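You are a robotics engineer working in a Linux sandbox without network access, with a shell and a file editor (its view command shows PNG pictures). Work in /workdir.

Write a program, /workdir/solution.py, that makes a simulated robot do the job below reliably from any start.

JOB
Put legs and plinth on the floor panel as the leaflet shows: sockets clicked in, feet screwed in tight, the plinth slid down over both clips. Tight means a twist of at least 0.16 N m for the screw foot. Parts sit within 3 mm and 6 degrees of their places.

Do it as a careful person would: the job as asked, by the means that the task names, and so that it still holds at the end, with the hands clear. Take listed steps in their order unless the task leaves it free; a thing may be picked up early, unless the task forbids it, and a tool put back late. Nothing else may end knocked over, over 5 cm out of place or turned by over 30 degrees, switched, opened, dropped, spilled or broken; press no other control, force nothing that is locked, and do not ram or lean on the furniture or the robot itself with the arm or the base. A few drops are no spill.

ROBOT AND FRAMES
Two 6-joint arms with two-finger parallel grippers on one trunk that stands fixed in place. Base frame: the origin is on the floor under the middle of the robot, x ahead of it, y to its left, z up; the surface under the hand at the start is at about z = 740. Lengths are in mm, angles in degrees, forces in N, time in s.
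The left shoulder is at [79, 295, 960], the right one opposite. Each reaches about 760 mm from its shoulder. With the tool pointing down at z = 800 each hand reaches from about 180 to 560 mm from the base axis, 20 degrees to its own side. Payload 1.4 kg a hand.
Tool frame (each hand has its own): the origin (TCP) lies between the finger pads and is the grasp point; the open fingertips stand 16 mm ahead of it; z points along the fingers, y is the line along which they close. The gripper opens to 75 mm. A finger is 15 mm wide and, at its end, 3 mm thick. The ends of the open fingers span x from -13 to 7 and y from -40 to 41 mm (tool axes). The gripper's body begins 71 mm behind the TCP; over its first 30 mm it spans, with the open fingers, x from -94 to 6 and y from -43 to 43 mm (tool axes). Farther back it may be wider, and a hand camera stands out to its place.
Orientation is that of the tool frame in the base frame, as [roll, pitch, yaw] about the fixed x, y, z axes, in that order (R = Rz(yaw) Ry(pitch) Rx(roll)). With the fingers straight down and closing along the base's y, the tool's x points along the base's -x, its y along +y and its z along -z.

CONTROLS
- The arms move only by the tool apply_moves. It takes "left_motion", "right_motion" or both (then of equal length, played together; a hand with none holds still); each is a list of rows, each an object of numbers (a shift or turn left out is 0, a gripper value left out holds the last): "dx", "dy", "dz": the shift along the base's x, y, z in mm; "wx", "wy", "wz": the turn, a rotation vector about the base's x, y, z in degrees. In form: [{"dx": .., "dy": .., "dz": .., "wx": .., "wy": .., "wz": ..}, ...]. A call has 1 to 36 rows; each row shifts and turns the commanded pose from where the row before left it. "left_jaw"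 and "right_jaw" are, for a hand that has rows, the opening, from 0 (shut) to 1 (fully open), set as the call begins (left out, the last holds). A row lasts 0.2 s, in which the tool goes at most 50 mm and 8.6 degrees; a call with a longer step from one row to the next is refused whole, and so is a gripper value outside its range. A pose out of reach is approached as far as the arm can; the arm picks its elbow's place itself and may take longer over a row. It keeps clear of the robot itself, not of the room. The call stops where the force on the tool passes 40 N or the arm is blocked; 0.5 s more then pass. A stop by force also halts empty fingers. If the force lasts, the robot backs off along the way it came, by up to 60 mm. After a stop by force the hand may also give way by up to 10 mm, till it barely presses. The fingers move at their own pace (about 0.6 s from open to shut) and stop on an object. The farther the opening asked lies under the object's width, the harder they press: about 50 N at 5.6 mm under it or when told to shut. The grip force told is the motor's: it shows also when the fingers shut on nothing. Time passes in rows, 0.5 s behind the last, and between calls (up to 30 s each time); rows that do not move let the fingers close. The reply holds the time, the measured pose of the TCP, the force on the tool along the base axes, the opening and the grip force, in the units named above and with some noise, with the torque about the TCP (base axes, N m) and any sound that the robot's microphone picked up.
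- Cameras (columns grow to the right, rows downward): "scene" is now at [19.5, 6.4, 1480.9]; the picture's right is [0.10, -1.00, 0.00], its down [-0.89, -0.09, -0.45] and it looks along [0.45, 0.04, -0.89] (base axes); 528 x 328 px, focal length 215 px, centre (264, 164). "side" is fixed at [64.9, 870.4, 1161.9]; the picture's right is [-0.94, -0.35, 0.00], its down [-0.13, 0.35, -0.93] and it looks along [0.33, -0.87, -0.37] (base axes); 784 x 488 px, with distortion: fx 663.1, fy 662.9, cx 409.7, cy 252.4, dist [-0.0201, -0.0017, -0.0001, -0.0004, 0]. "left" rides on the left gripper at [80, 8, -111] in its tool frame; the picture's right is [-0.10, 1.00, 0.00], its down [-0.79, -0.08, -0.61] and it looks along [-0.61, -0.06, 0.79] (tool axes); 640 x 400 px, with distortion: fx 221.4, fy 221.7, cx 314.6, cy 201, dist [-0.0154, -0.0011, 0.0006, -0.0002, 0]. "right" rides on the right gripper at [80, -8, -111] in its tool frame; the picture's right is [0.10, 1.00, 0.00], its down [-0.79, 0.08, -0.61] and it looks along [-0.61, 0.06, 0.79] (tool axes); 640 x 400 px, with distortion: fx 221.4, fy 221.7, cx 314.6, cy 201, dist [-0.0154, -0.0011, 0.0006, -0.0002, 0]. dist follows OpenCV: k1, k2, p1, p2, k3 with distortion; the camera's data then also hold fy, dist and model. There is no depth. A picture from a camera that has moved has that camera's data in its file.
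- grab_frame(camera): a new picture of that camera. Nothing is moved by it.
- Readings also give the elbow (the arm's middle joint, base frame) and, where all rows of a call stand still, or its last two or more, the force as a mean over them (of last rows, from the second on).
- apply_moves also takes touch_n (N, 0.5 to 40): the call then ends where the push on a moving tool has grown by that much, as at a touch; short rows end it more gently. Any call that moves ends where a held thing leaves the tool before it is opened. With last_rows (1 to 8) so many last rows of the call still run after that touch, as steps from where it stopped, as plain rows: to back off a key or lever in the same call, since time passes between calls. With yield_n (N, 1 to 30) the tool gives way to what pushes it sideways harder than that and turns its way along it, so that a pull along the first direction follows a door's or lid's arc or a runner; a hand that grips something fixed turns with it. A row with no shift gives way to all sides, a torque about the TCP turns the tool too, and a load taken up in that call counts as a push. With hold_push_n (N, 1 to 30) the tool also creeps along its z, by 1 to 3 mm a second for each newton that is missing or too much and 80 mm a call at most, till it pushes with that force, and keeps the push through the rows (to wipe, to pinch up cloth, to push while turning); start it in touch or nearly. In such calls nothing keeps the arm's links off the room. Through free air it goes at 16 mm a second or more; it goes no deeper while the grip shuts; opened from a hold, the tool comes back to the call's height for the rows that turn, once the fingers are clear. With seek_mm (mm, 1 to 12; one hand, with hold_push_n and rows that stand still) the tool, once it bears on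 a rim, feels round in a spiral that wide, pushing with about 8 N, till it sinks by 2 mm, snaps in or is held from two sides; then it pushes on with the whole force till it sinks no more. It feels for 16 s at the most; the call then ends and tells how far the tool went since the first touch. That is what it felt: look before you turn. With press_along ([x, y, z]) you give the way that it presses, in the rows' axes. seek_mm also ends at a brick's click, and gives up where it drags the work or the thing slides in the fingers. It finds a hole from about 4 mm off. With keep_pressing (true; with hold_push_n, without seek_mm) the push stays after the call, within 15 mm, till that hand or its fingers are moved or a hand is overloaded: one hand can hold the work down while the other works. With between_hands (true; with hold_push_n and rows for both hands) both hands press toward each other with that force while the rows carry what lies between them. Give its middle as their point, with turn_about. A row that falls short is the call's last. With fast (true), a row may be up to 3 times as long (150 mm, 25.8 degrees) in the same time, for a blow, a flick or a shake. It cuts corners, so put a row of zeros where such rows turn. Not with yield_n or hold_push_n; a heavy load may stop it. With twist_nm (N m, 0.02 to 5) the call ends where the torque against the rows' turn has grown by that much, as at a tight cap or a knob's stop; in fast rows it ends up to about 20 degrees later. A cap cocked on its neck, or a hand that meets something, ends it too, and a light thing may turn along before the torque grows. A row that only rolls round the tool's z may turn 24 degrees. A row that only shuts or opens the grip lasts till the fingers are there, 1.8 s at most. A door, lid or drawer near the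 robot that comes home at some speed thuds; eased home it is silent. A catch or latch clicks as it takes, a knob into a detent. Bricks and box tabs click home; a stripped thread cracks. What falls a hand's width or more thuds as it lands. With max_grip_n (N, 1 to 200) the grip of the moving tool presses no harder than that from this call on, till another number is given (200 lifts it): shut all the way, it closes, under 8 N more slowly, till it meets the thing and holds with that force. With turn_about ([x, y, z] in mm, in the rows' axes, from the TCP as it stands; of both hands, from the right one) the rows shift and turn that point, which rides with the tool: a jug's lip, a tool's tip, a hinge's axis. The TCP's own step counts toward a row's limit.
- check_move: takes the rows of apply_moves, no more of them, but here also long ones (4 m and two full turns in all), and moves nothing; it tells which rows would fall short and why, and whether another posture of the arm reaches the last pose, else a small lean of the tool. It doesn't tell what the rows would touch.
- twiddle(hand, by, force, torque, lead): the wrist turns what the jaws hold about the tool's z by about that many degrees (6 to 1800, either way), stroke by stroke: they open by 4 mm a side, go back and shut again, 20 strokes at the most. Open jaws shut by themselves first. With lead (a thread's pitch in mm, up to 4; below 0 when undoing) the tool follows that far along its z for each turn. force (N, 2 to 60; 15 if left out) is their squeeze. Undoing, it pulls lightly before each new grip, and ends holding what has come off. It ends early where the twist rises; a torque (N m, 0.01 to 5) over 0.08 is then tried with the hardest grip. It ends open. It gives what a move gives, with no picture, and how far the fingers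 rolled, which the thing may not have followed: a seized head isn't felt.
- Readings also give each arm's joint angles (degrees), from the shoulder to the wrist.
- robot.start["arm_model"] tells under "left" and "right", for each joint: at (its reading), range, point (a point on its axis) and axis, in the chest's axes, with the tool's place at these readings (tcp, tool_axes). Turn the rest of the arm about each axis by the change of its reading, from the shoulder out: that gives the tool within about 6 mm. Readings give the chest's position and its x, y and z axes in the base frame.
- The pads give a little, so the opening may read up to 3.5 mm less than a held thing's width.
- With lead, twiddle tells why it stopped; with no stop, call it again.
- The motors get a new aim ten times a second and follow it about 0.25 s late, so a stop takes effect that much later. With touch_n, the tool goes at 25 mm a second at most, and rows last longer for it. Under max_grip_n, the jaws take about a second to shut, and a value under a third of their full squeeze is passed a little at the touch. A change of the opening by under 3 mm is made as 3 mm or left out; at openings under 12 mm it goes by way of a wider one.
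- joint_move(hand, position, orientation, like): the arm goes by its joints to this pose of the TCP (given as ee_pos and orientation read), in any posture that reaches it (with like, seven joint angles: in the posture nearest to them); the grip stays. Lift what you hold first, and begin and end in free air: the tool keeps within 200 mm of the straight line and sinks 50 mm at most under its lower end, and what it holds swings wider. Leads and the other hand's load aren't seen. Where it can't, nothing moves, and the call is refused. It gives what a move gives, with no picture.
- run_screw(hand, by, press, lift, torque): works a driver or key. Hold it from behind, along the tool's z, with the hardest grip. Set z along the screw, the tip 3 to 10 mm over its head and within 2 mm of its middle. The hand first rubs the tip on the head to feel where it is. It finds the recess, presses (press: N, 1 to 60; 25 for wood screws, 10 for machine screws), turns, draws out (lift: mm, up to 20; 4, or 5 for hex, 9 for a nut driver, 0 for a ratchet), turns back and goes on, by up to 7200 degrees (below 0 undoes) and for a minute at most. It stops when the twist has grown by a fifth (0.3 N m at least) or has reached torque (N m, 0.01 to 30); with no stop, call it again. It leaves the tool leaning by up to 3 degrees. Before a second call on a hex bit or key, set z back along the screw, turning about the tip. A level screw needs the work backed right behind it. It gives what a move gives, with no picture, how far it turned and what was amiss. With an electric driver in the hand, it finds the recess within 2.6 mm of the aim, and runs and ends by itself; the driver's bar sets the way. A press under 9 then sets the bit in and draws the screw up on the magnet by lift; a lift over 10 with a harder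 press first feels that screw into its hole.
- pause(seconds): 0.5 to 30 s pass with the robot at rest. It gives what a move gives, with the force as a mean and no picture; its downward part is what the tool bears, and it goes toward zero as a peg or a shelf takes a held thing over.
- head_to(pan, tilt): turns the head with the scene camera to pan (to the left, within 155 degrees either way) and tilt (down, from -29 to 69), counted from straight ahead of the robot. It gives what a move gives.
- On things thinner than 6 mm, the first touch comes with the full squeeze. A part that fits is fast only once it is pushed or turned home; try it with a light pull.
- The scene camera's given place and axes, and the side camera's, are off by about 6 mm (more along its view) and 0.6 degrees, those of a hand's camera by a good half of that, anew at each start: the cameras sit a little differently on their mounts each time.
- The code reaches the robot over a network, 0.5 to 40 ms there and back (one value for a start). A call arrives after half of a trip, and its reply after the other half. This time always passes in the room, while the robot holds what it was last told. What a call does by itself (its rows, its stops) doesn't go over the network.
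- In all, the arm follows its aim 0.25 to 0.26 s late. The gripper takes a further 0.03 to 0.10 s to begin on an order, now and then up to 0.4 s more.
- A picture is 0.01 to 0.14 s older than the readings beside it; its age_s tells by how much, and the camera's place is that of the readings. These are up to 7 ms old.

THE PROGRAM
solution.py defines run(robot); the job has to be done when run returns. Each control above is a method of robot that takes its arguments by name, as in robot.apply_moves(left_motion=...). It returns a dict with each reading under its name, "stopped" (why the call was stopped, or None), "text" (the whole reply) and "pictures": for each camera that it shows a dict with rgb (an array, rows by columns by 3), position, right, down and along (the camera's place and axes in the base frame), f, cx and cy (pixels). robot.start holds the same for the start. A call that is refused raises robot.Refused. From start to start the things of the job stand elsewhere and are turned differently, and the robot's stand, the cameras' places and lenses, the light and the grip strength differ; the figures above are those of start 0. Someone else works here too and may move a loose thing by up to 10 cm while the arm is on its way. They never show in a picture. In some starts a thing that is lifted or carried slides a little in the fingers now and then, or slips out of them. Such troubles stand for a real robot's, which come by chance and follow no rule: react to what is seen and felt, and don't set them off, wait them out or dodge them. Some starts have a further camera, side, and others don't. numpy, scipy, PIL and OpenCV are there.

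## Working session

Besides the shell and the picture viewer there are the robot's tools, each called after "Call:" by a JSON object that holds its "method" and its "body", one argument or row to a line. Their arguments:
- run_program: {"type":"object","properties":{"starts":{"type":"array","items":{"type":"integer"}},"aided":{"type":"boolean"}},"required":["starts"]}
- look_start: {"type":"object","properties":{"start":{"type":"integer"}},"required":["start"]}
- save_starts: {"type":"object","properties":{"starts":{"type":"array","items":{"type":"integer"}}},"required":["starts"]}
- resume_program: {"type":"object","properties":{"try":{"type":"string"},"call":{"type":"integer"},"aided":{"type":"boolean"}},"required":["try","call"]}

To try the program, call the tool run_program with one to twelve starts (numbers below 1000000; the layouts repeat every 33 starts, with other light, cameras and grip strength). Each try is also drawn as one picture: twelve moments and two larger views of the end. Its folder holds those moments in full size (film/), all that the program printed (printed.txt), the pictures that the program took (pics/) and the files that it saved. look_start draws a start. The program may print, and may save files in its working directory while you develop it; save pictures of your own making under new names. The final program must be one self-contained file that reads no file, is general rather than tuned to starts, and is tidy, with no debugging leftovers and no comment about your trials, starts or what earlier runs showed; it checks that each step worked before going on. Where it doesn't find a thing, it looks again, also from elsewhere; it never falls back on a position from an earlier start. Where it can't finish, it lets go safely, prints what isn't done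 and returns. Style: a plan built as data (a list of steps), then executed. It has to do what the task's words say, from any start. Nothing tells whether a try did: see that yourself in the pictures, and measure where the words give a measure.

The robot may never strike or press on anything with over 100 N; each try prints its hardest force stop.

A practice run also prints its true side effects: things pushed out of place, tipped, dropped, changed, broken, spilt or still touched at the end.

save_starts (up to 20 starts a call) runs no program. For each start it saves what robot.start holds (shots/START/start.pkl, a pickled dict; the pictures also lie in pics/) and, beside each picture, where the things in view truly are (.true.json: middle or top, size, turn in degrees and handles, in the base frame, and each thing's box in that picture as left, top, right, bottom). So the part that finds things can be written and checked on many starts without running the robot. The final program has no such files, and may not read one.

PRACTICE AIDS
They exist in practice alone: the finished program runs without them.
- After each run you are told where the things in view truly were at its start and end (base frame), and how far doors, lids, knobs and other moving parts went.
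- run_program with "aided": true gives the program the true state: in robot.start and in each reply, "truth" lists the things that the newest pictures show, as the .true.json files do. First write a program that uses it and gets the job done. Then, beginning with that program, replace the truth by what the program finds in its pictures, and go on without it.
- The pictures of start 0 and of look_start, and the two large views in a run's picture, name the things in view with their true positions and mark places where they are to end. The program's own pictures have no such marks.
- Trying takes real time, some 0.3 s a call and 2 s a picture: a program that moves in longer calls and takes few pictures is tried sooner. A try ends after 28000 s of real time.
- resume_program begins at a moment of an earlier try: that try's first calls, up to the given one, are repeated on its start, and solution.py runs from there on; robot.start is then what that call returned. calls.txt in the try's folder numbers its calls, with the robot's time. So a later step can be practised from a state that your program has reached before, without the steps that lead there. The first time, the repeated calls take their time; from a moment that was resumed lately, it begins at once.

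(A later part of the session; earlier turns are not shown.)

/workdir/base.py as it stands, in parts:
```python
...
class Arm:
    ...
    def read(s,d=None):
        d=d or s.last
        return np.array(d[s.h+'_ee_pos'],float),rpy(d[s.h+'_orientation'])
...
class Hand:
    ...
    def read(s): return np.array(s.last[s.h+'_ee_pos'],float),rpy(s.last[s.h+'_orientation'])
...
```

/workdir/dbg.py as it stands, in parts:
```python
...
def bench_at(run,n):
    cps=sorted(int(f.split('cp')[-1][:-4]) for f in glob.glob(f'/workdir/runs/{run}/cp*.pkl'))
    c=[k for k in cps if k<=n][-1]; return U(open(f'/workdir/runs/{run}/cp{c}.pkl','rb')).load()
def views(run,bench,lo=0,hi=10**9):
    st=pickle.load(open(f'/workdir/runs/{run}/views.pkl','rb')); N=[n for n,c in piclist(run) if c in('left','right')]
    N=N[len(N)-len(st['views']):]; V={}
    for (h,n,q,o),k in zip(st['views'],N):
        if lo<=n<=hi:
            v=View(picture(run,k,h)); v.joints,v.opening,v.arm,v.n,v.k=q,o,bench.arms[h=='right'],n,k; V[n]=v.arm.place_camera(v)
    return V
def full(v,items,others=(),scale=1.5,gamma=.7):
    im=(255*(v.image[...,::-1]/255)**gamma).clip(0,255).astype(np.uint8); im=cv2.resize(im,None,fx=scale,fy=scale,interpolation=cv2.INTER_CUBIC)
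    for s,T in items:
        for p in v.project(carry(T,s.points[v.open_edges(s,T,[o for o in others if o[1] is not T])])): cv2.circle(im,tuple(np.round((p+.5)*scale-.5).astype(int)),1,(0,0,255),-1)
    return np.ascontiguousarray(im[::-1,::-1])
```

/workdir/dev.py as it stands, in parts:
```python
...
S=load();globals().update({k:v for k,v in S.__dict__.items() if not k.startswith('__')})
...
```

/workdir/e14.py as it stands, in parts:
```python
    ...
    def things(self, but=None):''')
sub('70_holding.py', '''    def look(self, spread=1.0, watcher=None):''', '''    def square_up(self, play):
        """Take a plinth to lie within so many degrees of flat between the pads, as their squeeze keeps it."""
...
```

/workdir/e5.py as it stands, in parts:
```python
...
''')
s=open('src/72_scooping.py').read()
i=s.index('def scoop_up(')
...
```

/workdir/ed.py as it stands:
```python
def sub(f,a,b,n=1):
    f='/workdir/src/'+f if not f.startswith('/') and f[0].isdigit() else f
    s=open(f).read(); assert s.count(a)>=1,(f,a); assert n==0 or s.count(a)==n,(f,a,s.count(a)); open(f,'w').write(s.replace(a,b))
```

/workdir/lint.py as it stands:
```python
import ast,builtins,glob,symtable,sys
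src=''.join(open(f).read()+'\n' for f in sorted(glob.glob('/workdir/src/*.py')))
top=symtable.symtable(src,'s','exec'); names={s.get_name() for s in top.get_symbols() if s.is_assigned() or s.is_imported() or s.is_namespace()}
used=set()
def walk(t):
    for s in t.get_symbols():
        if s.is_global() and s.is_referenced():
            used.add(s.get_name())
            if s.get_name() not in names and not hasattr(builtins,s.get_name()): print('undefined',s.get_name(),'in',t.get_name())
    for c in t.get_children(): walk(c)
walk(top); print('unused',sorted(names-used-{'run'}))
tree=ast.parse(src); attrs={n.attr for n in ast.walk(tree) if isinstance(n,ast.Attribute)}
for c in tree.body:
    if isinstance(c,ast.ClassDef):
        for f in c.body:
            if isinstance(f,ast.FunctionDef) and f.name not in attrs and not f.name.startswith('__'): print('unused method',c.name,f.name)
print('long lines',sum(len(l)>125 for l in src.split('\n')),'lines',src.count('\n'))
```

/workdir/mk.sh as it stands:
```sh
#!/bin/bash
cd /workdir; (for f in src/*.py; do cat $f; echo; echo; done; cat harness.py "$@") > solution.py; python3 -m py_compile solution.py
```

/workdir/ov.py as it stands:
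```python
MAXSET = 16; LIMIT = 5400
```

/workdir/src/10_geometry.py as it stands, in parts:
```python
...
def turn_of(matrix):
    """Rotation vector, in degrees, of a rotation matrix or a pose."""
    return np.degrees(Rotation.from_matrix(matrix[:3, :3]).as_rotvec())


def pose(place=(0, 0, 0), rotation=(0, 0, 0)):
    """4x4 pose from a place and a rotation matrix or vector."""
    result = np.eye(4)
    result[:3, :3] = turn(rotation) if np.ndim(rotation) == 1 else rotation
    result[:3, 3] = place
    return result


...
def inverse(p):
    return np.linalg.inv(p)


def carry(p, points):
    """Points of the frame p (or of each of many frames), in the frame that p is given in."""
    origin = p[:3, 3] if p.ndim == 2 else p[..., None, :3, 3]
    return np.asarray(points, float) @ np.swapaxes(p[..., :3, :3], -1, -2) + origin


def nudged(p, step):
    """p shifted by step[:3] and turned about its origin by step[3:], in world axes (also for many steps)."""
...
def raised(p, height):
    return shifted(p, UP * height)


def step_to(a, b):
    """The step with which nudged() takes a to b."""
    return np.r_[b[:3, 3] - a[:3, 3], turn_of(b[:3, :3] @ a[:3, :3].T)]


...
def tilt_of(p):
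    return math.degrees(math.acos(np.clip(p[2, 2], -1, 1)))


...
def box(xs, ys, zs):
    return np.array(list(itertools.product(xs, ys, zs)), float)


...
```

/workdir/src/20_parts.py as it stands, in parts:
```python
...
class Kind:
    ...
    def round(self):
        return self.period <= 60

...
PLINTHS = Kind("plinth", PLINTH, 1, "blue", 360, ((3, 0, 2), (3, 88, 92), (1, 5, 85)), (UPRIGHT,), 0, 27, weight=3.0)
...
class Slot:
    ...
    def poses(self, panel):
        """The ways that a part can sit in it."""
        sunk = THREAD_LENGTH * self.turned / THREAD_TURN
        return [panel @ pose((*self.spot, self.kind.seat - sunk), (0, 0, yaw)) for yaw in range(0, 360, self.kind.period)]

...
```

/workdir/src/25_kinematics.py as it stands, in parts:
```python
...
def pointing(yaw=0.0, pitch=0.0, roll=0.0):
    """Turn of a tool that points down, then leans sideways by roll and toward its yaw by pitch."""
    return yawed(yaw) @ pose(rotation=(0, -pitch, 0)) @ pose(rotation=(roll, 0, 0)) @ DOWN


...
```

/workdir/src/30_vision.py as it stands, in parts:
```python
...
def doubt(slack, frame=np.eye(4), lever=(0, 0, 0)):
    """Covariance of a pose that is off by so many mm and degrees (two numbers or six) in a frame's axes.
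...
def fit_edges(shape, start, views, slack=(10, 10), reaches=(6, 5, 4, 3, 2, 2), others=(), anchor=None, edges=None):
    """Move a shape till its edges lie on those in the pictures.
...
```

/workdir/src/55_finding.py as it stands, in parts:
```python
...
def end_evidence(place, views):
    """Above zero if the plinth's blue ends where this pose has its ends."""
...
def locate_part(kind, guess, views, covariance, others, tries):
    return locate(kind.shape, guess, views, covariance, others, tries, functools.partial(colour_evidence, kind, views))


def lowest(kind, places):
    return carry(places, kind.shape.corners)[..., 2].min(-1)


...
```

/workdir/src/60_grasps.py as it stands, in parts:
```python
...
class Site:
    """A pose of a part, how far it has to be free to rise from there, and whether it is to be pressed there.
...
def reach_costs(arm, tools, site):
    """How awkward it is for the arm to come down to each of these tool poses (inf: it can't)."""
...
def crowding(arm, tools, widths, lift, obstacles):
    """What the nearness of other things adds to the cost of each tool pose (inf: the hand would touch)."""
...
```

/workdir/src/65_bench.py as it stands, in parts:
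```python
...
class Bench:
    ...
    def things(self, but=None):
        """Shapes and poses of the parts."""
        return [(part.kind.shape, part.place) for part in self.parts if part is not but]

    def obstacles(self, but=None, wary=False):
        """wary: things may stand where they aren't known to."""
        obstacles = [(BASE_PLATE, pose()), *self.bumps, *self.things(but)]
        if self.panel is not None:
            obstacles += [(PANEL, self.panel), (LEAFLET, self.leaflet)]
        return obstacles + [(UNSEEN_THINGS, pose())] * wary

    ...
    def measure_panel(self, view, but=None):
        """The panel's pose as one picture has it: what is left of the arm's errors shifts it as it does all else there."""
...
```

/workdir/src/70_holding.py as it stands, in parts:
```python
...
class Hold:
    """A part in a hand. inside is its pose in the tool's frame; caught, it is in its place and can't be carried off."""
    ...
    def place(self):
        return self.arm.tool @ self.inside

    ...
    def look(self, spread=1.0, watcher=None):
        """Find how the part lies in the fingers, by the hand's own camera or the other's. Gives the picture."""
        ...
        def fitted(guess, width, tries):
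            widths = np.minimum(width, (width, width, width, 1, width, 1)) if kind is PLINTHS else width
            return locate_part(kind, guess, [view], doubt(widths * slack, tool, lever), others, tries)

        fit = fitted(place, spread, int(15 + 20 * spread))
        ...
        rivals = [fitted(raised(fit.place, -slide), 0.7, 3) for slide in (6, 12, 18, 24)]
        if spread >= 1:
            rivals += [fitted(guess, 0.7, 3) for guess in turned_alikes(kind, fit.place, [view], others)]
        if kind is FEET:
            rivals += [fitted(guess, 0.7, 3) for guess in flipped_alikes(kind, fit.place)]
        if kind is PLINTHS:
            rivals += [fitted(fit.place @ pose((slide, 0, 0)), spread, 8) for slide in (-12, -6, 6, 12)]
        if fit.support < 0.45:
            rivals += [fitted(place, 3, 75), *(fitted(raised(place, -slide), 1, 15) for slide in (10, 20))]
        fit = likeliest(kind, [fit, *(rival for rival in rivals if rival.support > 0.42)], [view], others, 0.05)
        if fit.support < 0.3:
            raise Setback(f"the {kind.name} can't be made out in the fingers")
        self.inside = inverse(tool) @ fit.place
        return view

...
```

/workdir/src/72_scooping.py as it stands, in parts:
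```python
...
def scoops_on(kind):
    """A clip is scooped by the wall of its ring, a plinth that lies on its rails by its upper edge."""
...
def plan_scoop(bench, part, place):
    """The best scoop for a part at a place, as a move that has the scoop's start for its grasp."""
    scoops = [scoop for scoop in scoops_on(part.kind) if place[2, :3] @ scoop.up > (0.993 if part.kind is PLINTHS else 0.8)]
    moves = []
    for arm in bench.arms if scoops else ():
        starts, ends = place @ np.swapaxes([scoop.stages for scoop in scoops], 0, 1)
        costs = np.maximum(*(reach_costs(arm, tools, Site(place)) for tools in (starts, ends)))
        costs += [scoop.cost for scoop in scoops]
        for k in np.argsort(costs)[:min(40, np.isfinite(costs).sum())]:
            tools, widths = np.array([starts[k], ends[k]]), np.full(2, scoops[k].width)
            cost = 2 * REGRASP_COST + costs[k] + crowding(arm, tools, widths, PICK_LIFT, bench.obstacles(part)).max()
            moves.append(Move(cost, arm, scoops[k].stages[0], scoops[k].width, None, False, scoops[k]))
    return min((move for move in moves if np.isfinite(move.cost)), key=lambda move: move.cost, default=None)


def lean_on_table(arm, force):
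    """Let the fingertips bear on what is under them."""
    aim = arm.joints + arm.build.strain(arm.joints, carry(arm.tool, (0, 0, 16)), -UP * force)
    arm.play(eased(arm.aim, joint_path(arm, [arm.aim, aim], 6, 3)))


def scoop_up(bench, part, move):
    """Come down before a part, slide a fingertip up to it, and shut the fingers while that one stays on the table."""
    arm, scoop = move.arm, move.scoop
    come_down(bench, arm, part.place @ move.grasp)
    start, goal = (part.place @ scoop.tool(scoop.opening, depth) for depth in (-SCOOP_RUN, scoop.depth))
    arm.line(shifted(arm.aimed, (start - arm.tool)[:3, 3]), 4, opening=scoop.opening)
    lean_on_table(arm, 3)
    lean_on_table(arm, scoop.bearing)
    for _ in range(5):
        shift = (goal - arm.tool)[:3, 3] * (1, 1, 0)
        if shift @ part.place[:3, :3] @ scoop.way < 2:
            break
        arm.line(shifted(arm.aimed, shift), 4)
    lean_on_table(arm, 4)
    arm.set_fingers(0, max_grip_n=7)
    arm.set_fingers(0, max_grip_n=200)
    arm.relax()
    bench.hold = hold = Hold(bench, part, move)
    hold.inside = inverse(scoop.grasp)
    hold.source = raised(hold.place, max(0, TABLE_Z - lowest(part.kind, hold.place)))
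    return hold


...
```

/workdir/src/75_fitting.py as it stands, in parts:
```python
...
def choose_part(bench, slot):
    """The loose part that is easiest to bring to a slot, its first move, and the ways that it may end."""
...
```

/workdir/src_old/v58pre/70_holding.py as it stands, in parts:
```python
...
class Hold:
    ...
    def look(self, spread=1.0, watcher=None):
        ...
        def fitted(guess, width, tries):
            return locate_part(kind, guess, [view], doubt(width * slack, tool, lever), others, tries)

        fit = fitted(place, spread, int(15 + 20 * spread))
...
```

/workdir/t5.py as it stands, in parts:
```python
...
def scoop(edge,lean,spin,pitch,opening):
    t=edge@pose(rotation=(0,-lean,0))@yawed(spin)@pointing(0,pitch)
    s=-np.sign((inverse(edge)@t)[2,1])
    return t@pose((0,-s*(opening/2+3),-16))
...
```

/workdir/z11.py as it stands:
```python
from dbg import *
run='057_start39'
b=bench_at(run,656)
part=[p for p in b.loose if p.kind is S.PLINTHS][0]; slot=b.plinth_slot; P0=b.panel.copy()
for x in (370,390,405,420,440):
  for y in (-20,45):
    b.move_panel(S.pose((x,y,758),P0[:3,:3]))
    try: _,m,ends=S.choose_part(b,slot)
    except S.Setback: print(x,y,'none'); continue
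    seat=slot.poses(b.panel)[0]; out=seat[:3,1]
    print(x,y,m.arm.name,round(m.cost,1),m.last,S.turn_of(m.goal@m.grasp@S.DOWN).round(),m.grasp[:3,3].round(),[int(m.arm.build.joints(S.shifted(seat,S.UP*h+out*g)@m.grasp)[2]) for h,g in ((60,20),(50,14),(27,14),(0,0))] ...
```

```bash
cd /workdir; cat > e15.py <<'E'
from ed import sub
sub('70_holding.py', '''            widths = np.minimum(width, (width, width, width, 1, width, 1)) if kind is PLINTHS else width
            return locate_part(kind, guess, [view], doubt(widths * slack, tool, lever), others, tries)
''', '''            return locate_part(kind, guess, [view], doubt(width * slack, tool, lever), others, tries)
''')
E
python3 e15.py; cat > z12.py <<'E'
from dbg import *
run='057_start39'
b=bench_at(run,656); V=views(run,b,660,740); print(list(V))
part=[p for p in b.loose if p.kind is S.PLINTHS][0]; oth=b.things(part)
_,m,ends=S.choose_part(b,b.plinth_slot)
class A: pass
ims=[]
for k,e,off in ((708,[0.9,6.8,3.1,-1.9,8.1,-2.2],8),(722,[9.9,-0.9,55.2,-0.6,0.2,1.6],9),(726,[14.,0.1,26.4,-0.1,-0.3,-0.1],9)):
    v=V[k]; seat=b.plinth_slot.poses(b.measure_panel(v,part))[0]; T=S.nudged(seat,np.array(e))
    g=S.pose((0,8,80))@S.pointing(180,36)
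    c=S.carry(T@g,(0,0,8)); tool=S.pose(c,(0,-off,0))@S.pose(-c)@T@g
    h=S.Hold.__new__(S.Hold); h.bench,h.part,h.width=b,part,16; h.arm=A()
    h.arm.tool=tool; h.arm.aim=0; h.inside=S.inverse(tool)@T; h.play=lambda *a:None; w=A(); w.look=lambda:v
    f=S.fit_edges(S.PLINTH,T,[v],(1,1),(2,2),oth); print(k,'as believed',round(f.support,2))
    for sp in (1,0.5):
        t=time.time(); h.look(sp,w); f=S.fit_edges(S.PLINTH,h.place,[v],(1,1),(2,2),oth); print(k,S.step_to(seat,h.place).round(1),round(f.support,2),round(S.end_evidence(h.place,[v]),2),round(time.time()-t,1))
    ims.append(full(v,[(S.PLINTH,h.place)],oth,scale=1.5)[150:520])
cv2.imwrite('/tmp/a.png',np.concatenate(ims))
E
python3 z12.py
```

```text
[665, 668, 670, 674, 690, 694, 708, 711, 714, 717, 722, 726]
708 as believed 0.63
708 [ 7.4  6.5 -0.2 -1.5  2.2 -0.9] 0.58 0.32 0.9
708 [ 8.   6.5 -0.5 -1.5  1.6 -0.9] 0.57 0.32 0.8
722 as believed 0.49
722 [17.1 -0.6 52.3 -0.2 -8.5  2.9] 0.57 0.55 0.9
722 [17.  -0.6 52.3 -0.1 -8.8  3.1] 0.58 0.55 0.8
726 as believed 0.52
726 [22.4  0.3 22.5  0.3 -8.8  0.9] 0.67 0.28 0.9
726 [22.3  0.3 22.6  0.4 -9.   1.1] 0.68 0.28 0.8
```

```bash
cd /workdir; awk '$1>=696 && $1<=727' runs/057_start39/trace.txt | sed 's/.* o /o /' | tr '\n' ' '
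```

```text
o 15.8   o 15.8   o 15.8   o 15.8   o 15.8   o 15.8   o 15.8   o 15.8   o 15.8   o 15.8   o 15.8   o 15.8   o 15.8   o 15.8   o 15.8   o 15.8   o 15.8   o 15.8   o 15.8   o 15.8   o 15.8   o 15.8   o 15.8   o 15.8   o 15.8   o 15.8   
```

```bash
cd /workdir; cat > e16.py <<'E'
from ed import sub
sub('70_holding.py', '''            rivals += [fitted(place, 3, 75), *(fitted(raised(place, -slide), 1, 15) for slide in (10, 20))]
''', '''            wide = np.array((3, 3, 3, 1, 3, 1)) if kind is PLINTHS else 3
            rivals += [fitted(place, wide, 75), *(fitted(raised(place, -slide), 1, 15) for slide in (10, 20))]
''')
E
python3 e16.py; python3 lint.py; python3 z11.py; cat > z13.py <<'E'
from dbg import *
run='057_start39'
b=bench_at(run,825)
part=[p for p in b.loose if p.kind is S.PLINTHS][0]
print(S.inverse(b.panel)@part.place, S.tilt_of(part.place), part.place[2,:3], S.lowest(S.PLINTHS,part.place))
print(S.carry(S.inverse(b.panel)@part.place,S.box((0,),(0,16),(0,100))))
E
python3 z13.py
```

```text
unused []
long lines 0 lines 2670
370 -20 right 6.3 True [ 19. -20.  86.] [ 0.  8. 80.] [36, 44, 49, 61]
370 45 right 8.0 True [ 27. -28.  84.] [20.  8. 80.] [42, 49, 53, 64]
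390 -20 right 7.8 True [ 27. -28.  84.] [20.  8. 80.] [46, 53, 57, 67]
390 45 right 10.3 True [ 30. -32.  83.] [20.  8. 80.] [38, 45, 50, 61]
405 -20 right 8.3 True [ 27. -28.  84.] [20.  8. 80.] [34, 42, 48, 60]
405 45 right 11.5 True [ 34. -36.  82.] [20.  8. 80.] [37, 44, 49, 60]
420 -20 right 11.0 True [ 30. -32.  83.] [20.  8. 80.] [28, 39, 45, 58]
420 45 right 12.8 True [ 34. -36.  82.] [40.  8. 80.] [28, 39, 44, 57]
440 -20 right 17.8 True [ 34. -36.  82.] [60.  8. 80.] [26, 38, 43, 57]
440 45 right 25.6 True [ 38. -40.  81.] [60.  8. 80.] [24, 36, 42, 55]
[[ 1.    0.   -0.01  2.2 ]
 [-0.01  0.26 -0.97 11.12]
 [ 0.    0.97  0.26  3.28]
 [ 0.    0.    0.    1.  ]] 74.98566628176428 [0.   0.97 0.26] 758.0
[[  2.2   11.12   3.28]
 [  1.34 -85.47  29.18]
 [  2.23  15.26  18.73]
 [  1.38 -81.32  44.63]]
```

```bash
cd /workdir; cat > z13.py <<'E'
from dbg import *
import inspect
run='057_start39'
b=bench_at(run,825)
part=[p for p in b.loose if p.kind is S.PLINTHS][0]
src=open('src/72_scooping.py').read().replace('0.993','0.93'); exec(src,S.__dict__)
m=S.plan_scoop(b,part,part.place); print(m and (m.cost,m.arm.name,m.scoop.swing,m.scoop.edge,S.turn_of(m.scoop.grasp@S.DOWN)))
for arm in b.arms:
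    sc=S.scoops_on(S.PLINTHS); st,en=part.place@np.swapaxes([s.stages for s in sc],0,1)
    c=np.maximum(*(S.reach_costs(arm,t,S.Site(part.place)) for t in (st,en))); print(arm.name,np.isfinite(c).sum(),len(c),c.min())
    for k in np.argsort(c)[:5]:
        tools=np.array([st[k],en[k]]); print(round(c[k],1),sc[k].edge,S.crowding(arm,tools,np.full(2,16),35,b.obstacles(part)), tools[0][:3,2].round(2))
E
python3 z13.py
```

```text
(np.float64(15.997067081638432), 'right', 30, array([  0,  -9, 100]), array([ 18.82,  -0.  , 179.01]))
left 224 448 0.5863484326426762
0.6 [ 20  -9 100] [1.95  inf] [ 0.59 -0.44 -0.68]
0.6 [ 20  -9 100] [1.56  inf] [ 0.6  -0.39 -0.69]
0.6 [ 20  -9 100] [2.56  inf] [ 0.57 -0.49 -0.66]
0.6 [  0  -9 100] [1.19 4.92] [ 0.62 -0.34 -0.71]
0.6 [  0  -9 100] [1.19 5.79] [ 0.63 -0.29 -0.72]
right 224 448 0.5718114575564002
0.6 [-20  -9 100] [2.4  7.75] [ 0.64  0.32 -0.69]
0.6 [-20  -9 100] [4.18  inf] [ 0.63  0.37 -0.68]
0.6 [-20  -9 100] [1.73 4.13] [ 0.65  0.27 -0.71]
0.6 [-20  -9 100] [9.61  inf] [ 0.62  0.42 -0.66]
0.6 [-20  -9 100] [1.37 3.57] [ 0.66  0.22 -0.72]
```

```bash
cd /workdir; cat src/40_arm.py
```

```text
# ---------------------------------------------------------------- moving an arm

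FULL_OPENING = 75.0
MOST_SAG = 14  # a tool that is farther off its goal is held back by something
ROW_KEYS = ("dx", "dy", "dz", "wx", "wy", "wz")


class Setback(Exception):
    """Something didn't go as planned; another look and another go may mend it."""


class Flaw(Setback):
    """A part is seen to sit wrongly; all else is as it was."""


class Stopped(Setback):
    """The robot ended a move early."""


def rows_needed(a, b, mm, degrees):
    step = step_to(a, b)
    return max(1, math.ceil(np.linalg.norm(step[:3]) / mm), math.ceil(np.linalg.norm(step[3:]) / degrees))


def between(a, b, count):
    """Poses on the straight way from a (left out) to b."""
    return nudged(a, np.outer(np.arange(1, count + 1) / count, step_to(a, b)))


def eased(start, path):
    """The path with a gentle start and end, and a moment at rest."""
    path = np.r_[[start], path]
    count = len(path) - 1
    times = [0.3, *np.arange(0.9, count - 0.9), count - 0.55, count - 0.15, count, count]
    return np.array([np.interp(times, range(count + 1), column) for column in path.T]).T


class Arm:
    """One arm. joints is where it has got to, aim where it was last told to go."""

    def __init__(self, robot, name, side):
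        self.robot, self.name, self.side, self.sounds = robot, name, side, []
        self.note(robot.start)
        stated_camera = View(robot.start["pictures"][name]).stated
        self.build = Build(side, inverse(read_pose(side, self.joints)) @ stated_camera)
        self.aim, self.astray = self.joints, False  # astray: since a stop, the aim is only roughly known
        self.white = None  # the panel's colour in its camera

    def note(self, reply):
        def value(key):
            return np.array(reply[f"{self.name}_{key}"], float)

        axes = Rotation.from_euler("xyz", value("orientation"), True).as_matrix()
        self.joints = read_joints(self.side, pose(value("ee_pos"), axes))
        self.opening, self.force, self.torque = float(value("opening")), value("force"), value("torque")
        self.sounds += [reply["heard"]] if reply.get("heard") else []
        self.reply = reply

    @property
    def tool(self):
        return self.build.tool(self.joints)

    @property
    def aimed(self):
        return self.build.tool(self.aim)

    def distance_to(self, tool):
        return np.linalg.norm(tool[:3, 3] - self.tool[:3, 3])

    def play(self, path, opening=None, **options):
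        """Send the aim through a list of joint readings, one to a row."""
        if joint_room(np.array(path)).min() < -12:
            raise Setback(f"the {self.name} arm can't reach that far")
        if opening is not None:
            options[f"{self.name}_jaw"] = float(np.clip(opening / FULL_OPENING, 0, 1))
        for first in range(0, len(path), 36):
            piece = within_limits(np.array(path[first:first + 36]))
            poses = read_pose(self.side, np.r_[[self.aim], piece])
            rows = []
            for a, b in zip(poses, poses[1:]):
                count = rows_needed(a, b, *np.multiply((48, 8.3), 3 if options.get("fast") else 1))
                rows += [dict(zip(ROW_KEYS, (step_to(a, b) / count).round(4).tolist()))] * count
            for start in range(0, len(rows), 36):
                self.note(self.robot.apply_moves(**{f"{self.name}_motion": rows[start:start + 36]}, **options))
                if self.reply["stopped"] or "out of reach" in self.reply["text"]:
                    lead = self.build.strain(self.joints, self.tool[:3, 3], -self.force, -self.torque)
                    self.aim, self.astray = self.joints + lead * (np.linalg.norm(self.force) > 5), True
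                    raise Stopped(f"the {self.name} arm was stopped: {self.reply['stopped'] or 'out of reach'}")
            self.aim = piece[-1]

    def renew_aim(self):
        """In free air, give the robot the aim as a pose, not as a step."""
        tool = read_pose(self.side, self.aim)
        angles = Rotation.from_matrix(tool[:3, :3]).as_euler("xyz", True)
        with contextlib.suppress(self.robot.Refused):
            self.note(self.robot.joint_move(hand=self.name, position=tool[:3, 3].tolist(), orientation=angles.tolist(),
                                            like=np.insert(self.aim, 2, 0).tolist()))
            self.astray = bool(self.reply["stopped"])

    def straight(self, goal, mm=25, degrees=6):
        """The path on which the aim goes straight to a tool pose."""
        return self.build.joints(between(self.aimed, goal, rows_needed(self.aimed, goal, mm, degrees)))

    def line(self, goal, mm=25, degrees=6, **options):
        self.play(eased(self.aim, self.straight(goal, mm, degrees)), **options)

    def settle(self, goal, tolerance=1.0, tries=3):
        """In free air, take out what sag and friction have left between the tool and its goal."""
        for _ in range(tries):
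            if not tolerance < np.linalg.norm(step_to(self.tool, goal) * (1, 1, 0.5, 1, 1, 1)) < MOST_SAG:
                break
            self.play([self.aim + self.build.joints(goal) - self.joints])

    def relax(self):
        """Take all push off the tool."""
        self.play(np.linspace(self.aim, self.joints, 2 + int(np.abs(self.aim - self.joints).max() / 2.5))[1:])
        self.play([self.joints])

    def set_fingers(self, opening, **options):
        self.play([self.aim], opening, **options)

    def look(self):
        view = View(self.robot.grab_frame(camera=self.name)["pictures"][self.name])
        view.joints = read_joints(self.side, view.stated @ inverse(self.build.stated_mount))
        view.arm, view.opening = self, self.opening
        self.joints = view.joints
        return self.place_camera(view)

    def place_camera(self, view):
        view.camera = self.build.camera(view.joints)
        view.tool = self.build.tool(view.joints)
        view.covers = [(hand_shape(round(view.opening)), view.tool)]
        return view
```

```bash
cd /workdir; cat > e17.py <<'E'
from ed import sub
sub('72_scooping.py', '''    scoops = [scoop for scoop in scoops_on(part.kind) if place[2, :3] @ scoop.up > (0.993 if part.kind is PLINTHS else 0.8)]
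''', '''    flatness = 0.993 if part.kind is PLINTHS and place[2, 2] < 0 else 0.8  # tipped onto its upper edge, it leaves no gap
    scoops = [scoop for scoop in scoops_on(part.kind) if place[2, :3] @ scoop.up > flatness]
''')
sub('72_scooping.py', '''    lean_on_table(arm, 3)
    lean_on_table(arm, scoop.bearing)
    for _ in range(5):
        shift = (goal - arm.tool)[:3, 3] * (1, 1, 0)
''', '''    propped = part.kind is PLINTHS and part.place[2, 2] > 0.12  # the edge is up in the air
    for force in () if propped else (3, scoop.bearing):
        lean_on_table(arm, force)
    for _ in range(5):
        shift = (goal - arm.tool)[:3, 3] * (1, 1, propped)
''')
sub('72_scooping.py', '''    lean_on_table(arm, 4)
''', '''    lean_on_table(arm, 0 if propped else 4)
''')
E
python3 e17.py; python3 lint.py; sed -i "s/^src=open.*$//" z13.py; python3 z13.py | head -1; cp -r src src_old/v58; ./mk.sh ov.py
```

```text
unused []
long lines 0 lines 2672
(np.float64(15.997067081638432), 'right', 30, array([  0,  -9, 100]), array([ 18.82,  -0.  , 179.01]))
```

Call:
{"method": "run_program", "body": {
  "starts": [105,110,127,102,119,112,115],
  "aided": false
}}

```text
start 105: the program ran to its end; ended at 2000 s after 952 calls; force stops 0; side effects: none; picture: runs/058_start105/film.png
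truly, at the start (base frame, mm): floor panel middle [503.0, 3.0, 749.0], turned -91.0 degrees; leg tube middle [371.0, 271.0, 794.0], turned 30.0 degrees; plinth clip middle [722.0, -230.0, 747.0], turned 134.0 degrees; leg tube middle [474.0, 222.0, 795.0], turned -90.0 degrees; plinth clip middle [567.0, -237.0, 756.0], turned 179.0 degrees; leg tube middle [546.0, 222.0, 795.0], turned -90.0 degrees; leg tube middle [700.0, 208.0, 785.0], turned -117.0 degrees; short plinth middle [503.0, -413.0, 799.0], turned 0.0 degrees; leg socket middle [513.0, 400.0, 767.0], turned -156.0 degrees; leg socket middle [679.0, 386.0, 758.0], turned -22.0 degrees; leg socket middle [445.0, 308.0, 768.0], turned -90.0 degrees; leg socket middle [575.0, 308.0, 768.0], turned -90.0 degrees; screw foot middle [410.0, -232.0, 771.0], turned -90.0 degrees; screw foot middle [410.0, -319.0, 771.0], turned -90.0 degrees; screw foot middle [497.0, -232.0, 771.0], turned -90.0 degrees; screw foot middle [497.0, -319.0, 771.0], turned -90.0 degrees
truly, at the end (base frame, mm): floor panel middle [399.0, 0.0, 749.0], turned -91.0 degrees; leg tube middle [481.0, 103.0, 809.0], turned -32.0 degrees; plinth clip middle [484.0, -107.0, 791.0], turned 88.0 degrees; leg tube middle [477.0, -107.0, 809.0], turned -152.0 degrees; plinth clip middle [489.0, 103.0, 791.0], turned 90.0 degrees; leg tube middle [301.0, 107.0, 809.0], turned -153.0 degrees; leg tube middle [297.0, -103.0, 809.0], turned -153.0 degrees; short plinth middle [519.0, -2.0, 808.0], turned 89.0 degrees; leg socket middle [301.0, 107.0, 766.0], turned 89.0 degrees; leg socket middle [481.0, 103.0, 766.0], turned -91.0 degrees; leg socket middle [297.0, -103.0, 766.0], turned -91.0 degrees; leg socket middle [477.0, -107.0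, 766.0], turned 89.0 degrees; screw foot middle [301.0, 107.0, 847.0], turned -37.0 degrees; screw foot middle [477.0, -107.0, 847.0], turned -45.0 degrees; screw foot middle [296.0, -103.0, 847.0], turned -41.0 degrees; screw foot middle [481.0, 103.0, 847.0], turned -82.0 degrees
put in socket 2: the socket wasn't gripped as meant
put in socket 1: the socket isn't where it was
put in clip 2: the floor panel isn't where it was
All parts are in place.

start 110: the program ran to its end; ended at 2053 s after 958 calls; force stops 0; side effects: none; picture: runs/058_start110/film.png
truly, at the start (base frame, mm): floor panel middle [437.0, 43.0, 749.0], turned -92.0 degrees; leg tube middle [310.0, 394.0, 794.0], turned 34.0 degrees; plinth clip middle [585.0, -177.0, 756.0], turned -133.0 degrees; leg tube middle [380.0, 238.0, 794.0], turned -163.0 degrees; plinth clip middle [533.0, -291.0, 756.0], turned -178.0 degrees; leg tube middle [518.0, 313.0, 794.0], turned 116.0 degrees; leg tube middle [632.0, 274.0, 785.0], turned 39.0 degrees; short plinth middle [537.0, -466.0, 753.0], turned -170.0 degrees; leg socket middle [383.0, 444.0, 768.0], turned -86.0 degrees; leg socket middle [569.0, 457.0, 767.0], turned -170.0 degrees; leg socket middle [390.0, 358.0, 768.0], turned -86.0 degrees; leg socket middle [605.0, 364.0, 763.0], turned 50.0 degrees; screw foot middle [368.0, -173.0, 771.0], turned -90.0 degrees; screw foot middle [368.0, -260.0, 771.0], turned -90.0 degrees; screw foot middle [485.0, -205.0, 770.0], turned 84.0 degrees; screw foot middle [461.0, -290.0, 770.0], turned 27.0 degrees
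truly, at the end (base frame, mm): floor panel middle [396.0, 38.0, 749.0], turned -96.0 degrees; leg tube middle [307.0, 153.0, 809.0], turned -38.0 degrees; plinth clip middle [473.0, -75.0, 791.0], turned 83.0 degrees; leg tube middle [486.0, 135.0, 809.0], turned -158.0 degrees; plinth clip middle [494.0, 134.0, 791.0], turned 84.0 degrees; leg tube middle [465.0, -74.0, 809.0], turned 84.0 degrees; leg tube middle [287.0, -56.0, 810.0], turned -38.0 degrees; short plinth middle [515.0, 25.0, 808.0], turned 84.0 degrees; leg socket middle [286.0, -56.0, 767.0], turned -96.0 degrees; leg socket middle [465.0, -74.0, 766.0], turned 84.0 degrees; leg socket middle [307.0, 153.0, 766.0], turned -96.0 degrees; leg socket middle [486.0, 134.0, 766.0], turned 84.0 degrees; screw foot middle [486.0, 135.0, 847.0], turned -13.0 degrees; screw foot middle [465.0, -74.0, 847.0], turned -72.0 degrees; screw foot middle [287.0, -56.0, 848.0], turned 132.0 degrees; screw foot middle [307.0, 153.0, 847.0], turned 72.0 degrees
put in clip 2: the floor panel isn't where it was
put in clip 1: clip 1 doesn't sit as it should
All parts are in place.

start 127: the program ran to its end; ended at 1407 s after 701 calls; force stops 0; side effects: none; picture: runs/058_start127/film.png
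truly, at the start (base frame, mm): floor panel middle [410.0, 0.0, 749.0], turned -90.0 degrees; leg tube middle [264.0, 325.0, 794.0], turned -128.0 degrees; plinth clip middle [598.0, -242.0, 747.0], turned 18.0 degrees; leg tube middle [333.0, 193.0, 794.0], turned 143.0 degrees; plinth clip middle [481.0, -296.0, 756.0], turned 159.0 degrees; leg tube middle [453.0, 199.0, 794.0], turned -93.0 degrees; leg tube middle [572.0, 201.0, 785.0], turned -179.0 degrees; short plinth middle [365.0, -405.0, 799.0], turned 165.0 degrees; leg socket middle [309.0, 446.0, 763.0], turned 78.0 degrees; leg socket middle [532.0, 409.0, 763.0], turned -111.0 degrees; leg socket middle [337.0, 316.0, 768.0], turned -87.0 degrees; leg socket middle [529.0, 317.0, 767.0], turned 88.0 degrees; screw foot middle [344.0, -202.0, 770.0], turned -32.0 degrees; screw foot middle [318.0, -310.0, 771.0], turned -90.0 degrees; screw foot middle [439.0, -209.0, 770.0], turned 174.0 degrees; screw foot middle [405.0, -310.0, 771.0], turned -90.0 degrees
truly, at the end (base frame, mm): floor panel middle [410.0, 0.0, 749.0], turned -90.0 degrees; leg tube middle [310.0, 105.0, 809.0], turned -149.0 degrees; plinth clip middle [497.0, 105.0, 791.0], turned 90.0 degrees; leg tube middle [489.0, -105.0, 809.0], turned 88.0 degrees; plinth clip middle [497.0, -105.0, 791.0], turned 90.0 degrees; leg tube middle [490.0, 105.0, 809.0], turned -92.0 degrees; leg tube middle [309.0, -105.0, 809.0], turned 149.0 degrees; short plinth middle [530.0, 1.0, 808.0], turned 90.0 degrees; leg socket middle [310.0, 105.0, 766.0], turned -90.0 degrees; leg socket middle [490.0, -105.0, 766.0], turned 90.0 degrees; leg socket middle [310.0, -105.0, 766.0], turned -90.0 degrees; leg socket middle [490.0, 105.0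, 766.0], turned 90.0 degrees; screw foot middle [310.0, 104.0, 848.0], turned 11.0 degrees; screw foot middle [489.0, -105.0, 847.0], turned -69.0 degrees; screw foot middle [309.0, -105.0, 847.0], turned -121.0 degrees; screw foot middle [490.0, 105.0, 847.0], turned -40.0 degrees
All parts are in place.

start 102: the program ran to its end; ended at 1751 s after 830 calls; force stops 0; side effects: none; picture: runs/058_start102/film.png
truly, at the start (base frame, mm): floor panel middle [440.0, 52.0, 749.0], turned -93.0 degrees; leg tube middle [443.0, 451.0, 794.0], turned 159.0 degrees; plinth clip middle [550.0, -175.0, 756.0], turned 90.0 degrees; leg tube middle [420.0, 285.0, 795.0], turned -91.0 degrees; plinth clip middle [619.0, -244.0, 754.0], turned 100.0 degrees; leg tube middle [528.0, 279.0, 794.0], turned -104.0 degrees; leg tube middle [645.0, 242.0, 785.0], turned -67.0 degrees; short plinth middle [460.0, -353.0, 799.0], turned 0.0 degrees; leg socket middle [344.0, 478.0, 767.0], turned 18.0 degrees; leg socket middle [615.0, 404.0, 763.0], turned 112.0 degrees; leg socket middle [392.0, 371.0, 768.0], turned -91.0 degrees; leg socket middle [522.0, 368.0, 768.0], turned -91.0 degrees; screw foot middle [368.0, -173.0, 771.0], turned -90.0 degrees; screw foot middle [368.0, -260.0, 771.0], turned -90.0 degrees; screw foot middle [455.0, -173.0, 771.0], turned -90.0 degrees; screw foot middle [455.0, -260.0, 771.0], turned -90.0 degrees
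truly, at the end (base frame, mm): floor panel middle [392.0, 55.0, 749.0], turned -94.0 degrees; leg tube middle [464.0, -55.0, 809.0], turned 84.0 degrees; plinth clip middle [487.0, 154.0, 791.0], turned 89.0 degrees; leg tube middle [479.0, 154.0, 809.0], turned -95.0 degrees; plinth clip middle [472.0, -56.0, 791.0], turned 85.0 degrees; leg tube middle [300.0, 167.0, 809.0], turned -156.0 degrees; leg tube middle [285.0, -42.0, 809.0], turned -93.0 degrees; short plinth middle [513.0, 48.0, 808.0], turned 86.0 degrees; leg socket middle [285.0, -42.0, 766.0], turned -94.0 degrees; leg socket middle [479.0, 154.0, 766.0], turned 86.0 degrees; leg socket middle [464.0, -55.0, 766.0], turned -94.0 degrees; leg socket middle [300.0, 167.0, 766.0], turned -94.0 degrees; screw foot middle [480.0, 154.0, 847.0], turned -77.0 degrees; screw foot middle [464.0, -55.0, 847.0], turned -76.0 degrees; screw foot middle [285.0, -42.0, 847.0], turned -57.0 degrees; screw foot middle [300.0, 167.0, 847.0], turned -44.0 degrees
put in socket 1: the left arm was stopped: stopped in row 4 (left hand): the held thing left the tool; the commanded pose is now the measured one
All parts are in place.

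start 119: the program ran to its end; ended at 1767 s after 875 calls; force stops 0; side effects: none; picture: runs/058_start119/film.png
truly, at the start (base frame, mm): floor panel middle [436.0, 47.0, 749.0], turned -88.0 degrees; leg tube middle [314.0, 481.0, 794.0], turned 151.0 degrees; plinth clip middle [708.0, -212.0, 747.0], turned 51.0 degrees; leg tube middle [424.0, 272.0, 795.0], turned -90.0 degrees; plinth clip middle [551.0, -240.0, 756.0], turned -72.0 degrees; leg tube middle [496.0, 272.0, 795.0], turned -90.0 degrees; leg tube middle [707.0, 292.0, 756.0], turned -88.0 degrees; short plinth middle [545.0, -464.0, 753.0], turned 179.0 degrees; leg socket middle [395.0, 445.0, 768.0], turned -90.0 degrees; leg socket middle [604.0, 473.0, 763.0], turned 52.0 degrees; leg socket middle [395.0, 358.0, 768.0], turned -90.0 degrees; leg socket middle [525.0, 358.0, 768.0], turned -90.0 degrees; screw foot middle [368.0, -173.0, 771.0], turned -90.0 degrees; screw foot middle [368.0, -260.0, 771.0], turned -90.0 degrees; screw foot middle [455.0, -173.0, 771.0], turned -90.0 degrees; screw foot middle [455.0, -260.0, 771.0], turned -90.0 degrees
truly, at the end (base frame, mm): floor panel middle [418.0, 43.0, 749.0], turned -88.0 degrees; leg tube middle [493.0, 151.0, 809.0], turned 90.0 degrees; plinth clip middle [509.0, -59.0, 791.0], turned 91.0 degrees; leg tube middle [501.0, -59.0, 809.0], turned -148.0 degrees; plinth clip middle [501.0, 151.0, 791.0], turned 92.0 degrees; leg tube middle [314.0, 144.0, 809.0], turned -90.0 degrees; leg tube middle [322.0, -65.0, 810.0], turned -149.0 degrees; short plinth middle [537.0, 47.0, 808.0], turned 92.0 degrees; leg socket middle [314.0, 144.0, 766.0], turned -88.0 degrees; leg socket middle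 [501.0, -59.0, 766.0], turned -88.0 degrees; leg socket middle [322.0, -66.0, 767.0], turned 92.0 degrees; leg socket middle [493.0, 151.0, 766.0], turned -88.0 degrees; screw foot middle [493.0, 151.0, 847.0], turned -86.0 degrees; screw foot middle [501.0, -59.0, 847.0], turned -96.0 degrees; screw foot middle [322.0, -64.0, 848.0], turned -49.0 degrees; screw foot middle [314.0, 144.0, 847.0], turned -52.0 degrees
put in clip 1: clip 1 doesn't sit as it should
put in clip 1: clip 1 doesn't sit as it should
put in clip 2: clip 2 doesn't sit as it should
put in clip 2: clip 2 doesn't sit as it should
All parts are in place.

start 112: the program ran to its end; ended at 1886 s after 900 calls; force stops 0; side effects: none; picture: runs/058_start112/film.png
truly, at the start (base frame, mm): floor panel middle [424.0, 51.0, 749.0], turned -6.0 degrees; leg tube middle [386.0, 471.0, 794.0], turned -1.0 degrees; plinth clip middle [500.0, -175.0, 756.0], turned 90.0 degrees; leg tube middle [374.0, 272.0, 795.0], turned -90.0 degrees; plinth clip middle [577.0, -252.0, 752.0], turned -121.0 degrees; leg tube middle [446.0, 272.0, 795.0], turned -90.0 degrees; leg tube middle [647.0, 295.0, 756.0], turned 97.0 degrees; short plinth middle [410.0, -353.0, 799.0], turned 0.0 degrees; leg socket middle [291.0, 457.0, 767.0], turned -30.0 degrees; leg socket middle [475.0, 445.0, 768.0], turned -90.0 degrees; leg socket middle [569.0, 388.0, 763.0], turned -105.0 degrees; leg socket middle [475.0, 358.0, 768.0], turned -90.0 degrees; screw foot middle [318.0, -173.0, 771.0], turned -90.0 degrees; screw foot middle [328.0, -288.0, 770.0], turned 30.0 degrees; screw foot middle [405.0, -173.0, 771.0], turned -90.0 degrees; screw foot middle [429.0, -294.0, 770.0], turned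 2.0 degrees
truly, at the end (base frame, mm): floor panel middle [423.0, 50.0, 749.0], turned -6.0 degrees; leg tube middle [327.0, 141.0, 809.0], turned -68.0 degrees; plinth clip middle [328.0, 149.0, 791.0], turned 173.0 degrees; leg tube middle [307.0, -37.0, 809.0], turned -128.0 degrees; plinth clip middle [537.0, 127.0, 791.0], turned 172.0 degrees; leg tube middle [536.0, 119.0, 809.0], turned -129.0 degrees; leg tube middle [516.0, -60.0, 809.0], turned 112.0 degrees; short plinth middle [436.0, 170.0, 808.0], turned 174.0 degrees; leg socket middle [307.0, -37.0, 766.0], turned 174.0 degrees; leg socket middle [516.0, -60.0, 766.0], turned 174.0 degrees; leg socket middle [536.0, 119.0, 766.0], turned 174.0 degrees; leg socket middle [327.0, 141.0, 766.0], turned 174.0 degrees; screw foot middle [536.0, 119.0, 847.0], turned -55.0 degrees; screw foot middle [307.0, -37.0, 847.0], turned 104.0 degrees; screw foot middle [516.0, -60.0, 847.0], turned -95.0 degrees; screw foot middle [327.0, 141.0, 847.0], turned 64.0 degrees
put in tube 3: no sure grasp on the tube was found
put in tube 4: the floor panel isn't where it was
put in tube 4: the floor panel isn't where it was
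All parts are in place.

start 115: the program ran to its end; ended at 1863 s after 893 calls; force stops 0; side effects: none; picture: runs/058_start115/film.png
truly, at the start (base frame, mm): floor panel middle [395.0, 0.0, 749.0], turned -86.0 degrees; leg tube middle [438.0, 413.0, 794.0], turned -164.0 degrees; plinth clip middle [500.0, -225.0, 756.0], turned 90.0 degrees; leg tube middle [384.0, 238.0, 795.0], turned -94.0 degrees; plinth clip middle [499.0, -297.0, 756.0], turned -22.0 degrees; leg tube middle [456.0, 233.0, 795.0], turned -94.0 degrees; leg tube middle [544.0, 196.0, 794.0], turned -98.0 degrees; short plinth middle [369.0, -496.0, 752.0], turned 1.0 degrees; leg socket middle [514.0, 448.0, 763.0], turned 133.0 degrees; leg socket middle [603.0, 324.0, 758.0], turned -53.0 degrees; leg socket middle [361.0, 326.0, 768.0], turned -94.0 degrees; leg socket middle [499.0, 289.0, 767.0], turned 90.0 degrees; screw foot middle [318.0, -223.0, 771.0], turned -90.0 degrees; screw foot middle [318.0, -310.0, 771.0], turned -90.0 degrees; screw foot middle [405.0, -223.0, 771.0], turned -90.0 degrees; screw foot middle [405.0, -310.0, 771.0], turned -90.0 degrees
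truly, at the end (base frame, mm): floor panel middle [395.0, 0.0, 749.0], turned -86.0 degrees; leg tube middle [468.0, 110.0, 809.0], turned 154.0 degrees; plinth clip middle [489.0, -99.0, 791.0], turned 94.0 degrees; leg tube middle [481.0, -100.0, 809.0], turned -146.0 degrees; plinth clip middle [476.0, 110.0, 791.0], turned 93.0 degrees; leg tube middle [289.0, 99.0, 809.0], turned -86.0 degrees; leg tube middle [302.0, -111.0, 809.0], turned -147.0 degrees; short plinth middle [515.0, 7.0, 808.0], turned 94.0 degrees; leg socket middle [468.0, 110.0, 766.0], turned 94.0 degrees; leg socket middle [481.0, -100.0, 766.0], turned 94.0 degrees; leg socket middle [288.0, 98.0, 766.0], turned -86.0 degrees; leg socket middle [302.0, -111.0, 766.0], turned -86.0 degrees; screw foot middle [289.0, 99.0, 847.0], turned -47.0 degrees; screw foot middle [302.0, -110.0, 847.0], turned -49.0 degrees; screw foot middle [481.0, -100.0, 847.0], turned -71.0 degrees; screw foot middle [468.0, 110.0, 847.0], turned -85.0 degrees
stand the plinth up: the right arm was stopped: stopped in row 7 (right hand): the held thing left the tool; the commanded pose is now the measured one
stand the plinth up: the plinth wasn't gripped as meant
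put in clip 1: clip 1 doesn't sit as it should
put in the plinth: the right arm was stopped: stopped in row 6 (right hand): the held thing left the tool; the commanded pose is now the measured one
All parts are in place.
```

```bash
cd /workdir; for s in 105 110 127 102 119 112 115; do echo "--- $s"; grep -n "SETBACK\|CRASH\|^END" runs/058_start$s/log.txt | cut -c1-150; done
```

```text
--- 105
113:SETBACK the socket wasn't gripped as meant
169:SETBACK the socket isn't where it was
327:SETBACK the floor panel isn't where it was
505:END #952 t=2000.4 real=3495
--- 110
279:SETBACK the floor panel isn't where it was
320:SETBACK clip 1 doesn't sit as it should
515:END #958 t=2052.6 real=4017
--- 127
354:END #701 t=1406.7 real=2913
--- 102
127:SETBACK the left arm was stopped: stopped in row 4 (left hand): the held thing left the tool; the commanded pose is now the measured one
457:END #830 t=1751.4 real=3864
--- 119
246:SETBACK clip 1 doesn't sit as it should
259:SETBACK clip 1 doesn't sit as it should
289:SETBACK clip 2 doesn't sit as it should
301:SETBACK clip 2 doesn't sit as it should
465:END #875 t=1766.6 real=3529
--- 112
153:SETBACK no sure grasp on the tube was found
213:SETBACK the floor panel isn't where it was
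254:SETBACK the floor panel isn't where it was
469:END #900 t=1886.2 real=3382
--- 115
26:SETBACK the right arm was stopped: stopped in row 7 (right hand): the held thing left the tool; the commanded pose is now the measured one
64:SETBACK the plinth wasn't gripped as meant
290:SETBACK clip 1 doesn't sit as it should
326:SETBACK the right arm was stopped: stopped in row 6 (right hand): the held thing left the tool; the commanded pose is now the measured one
486:END #893 t=1862.9 real=3321
```

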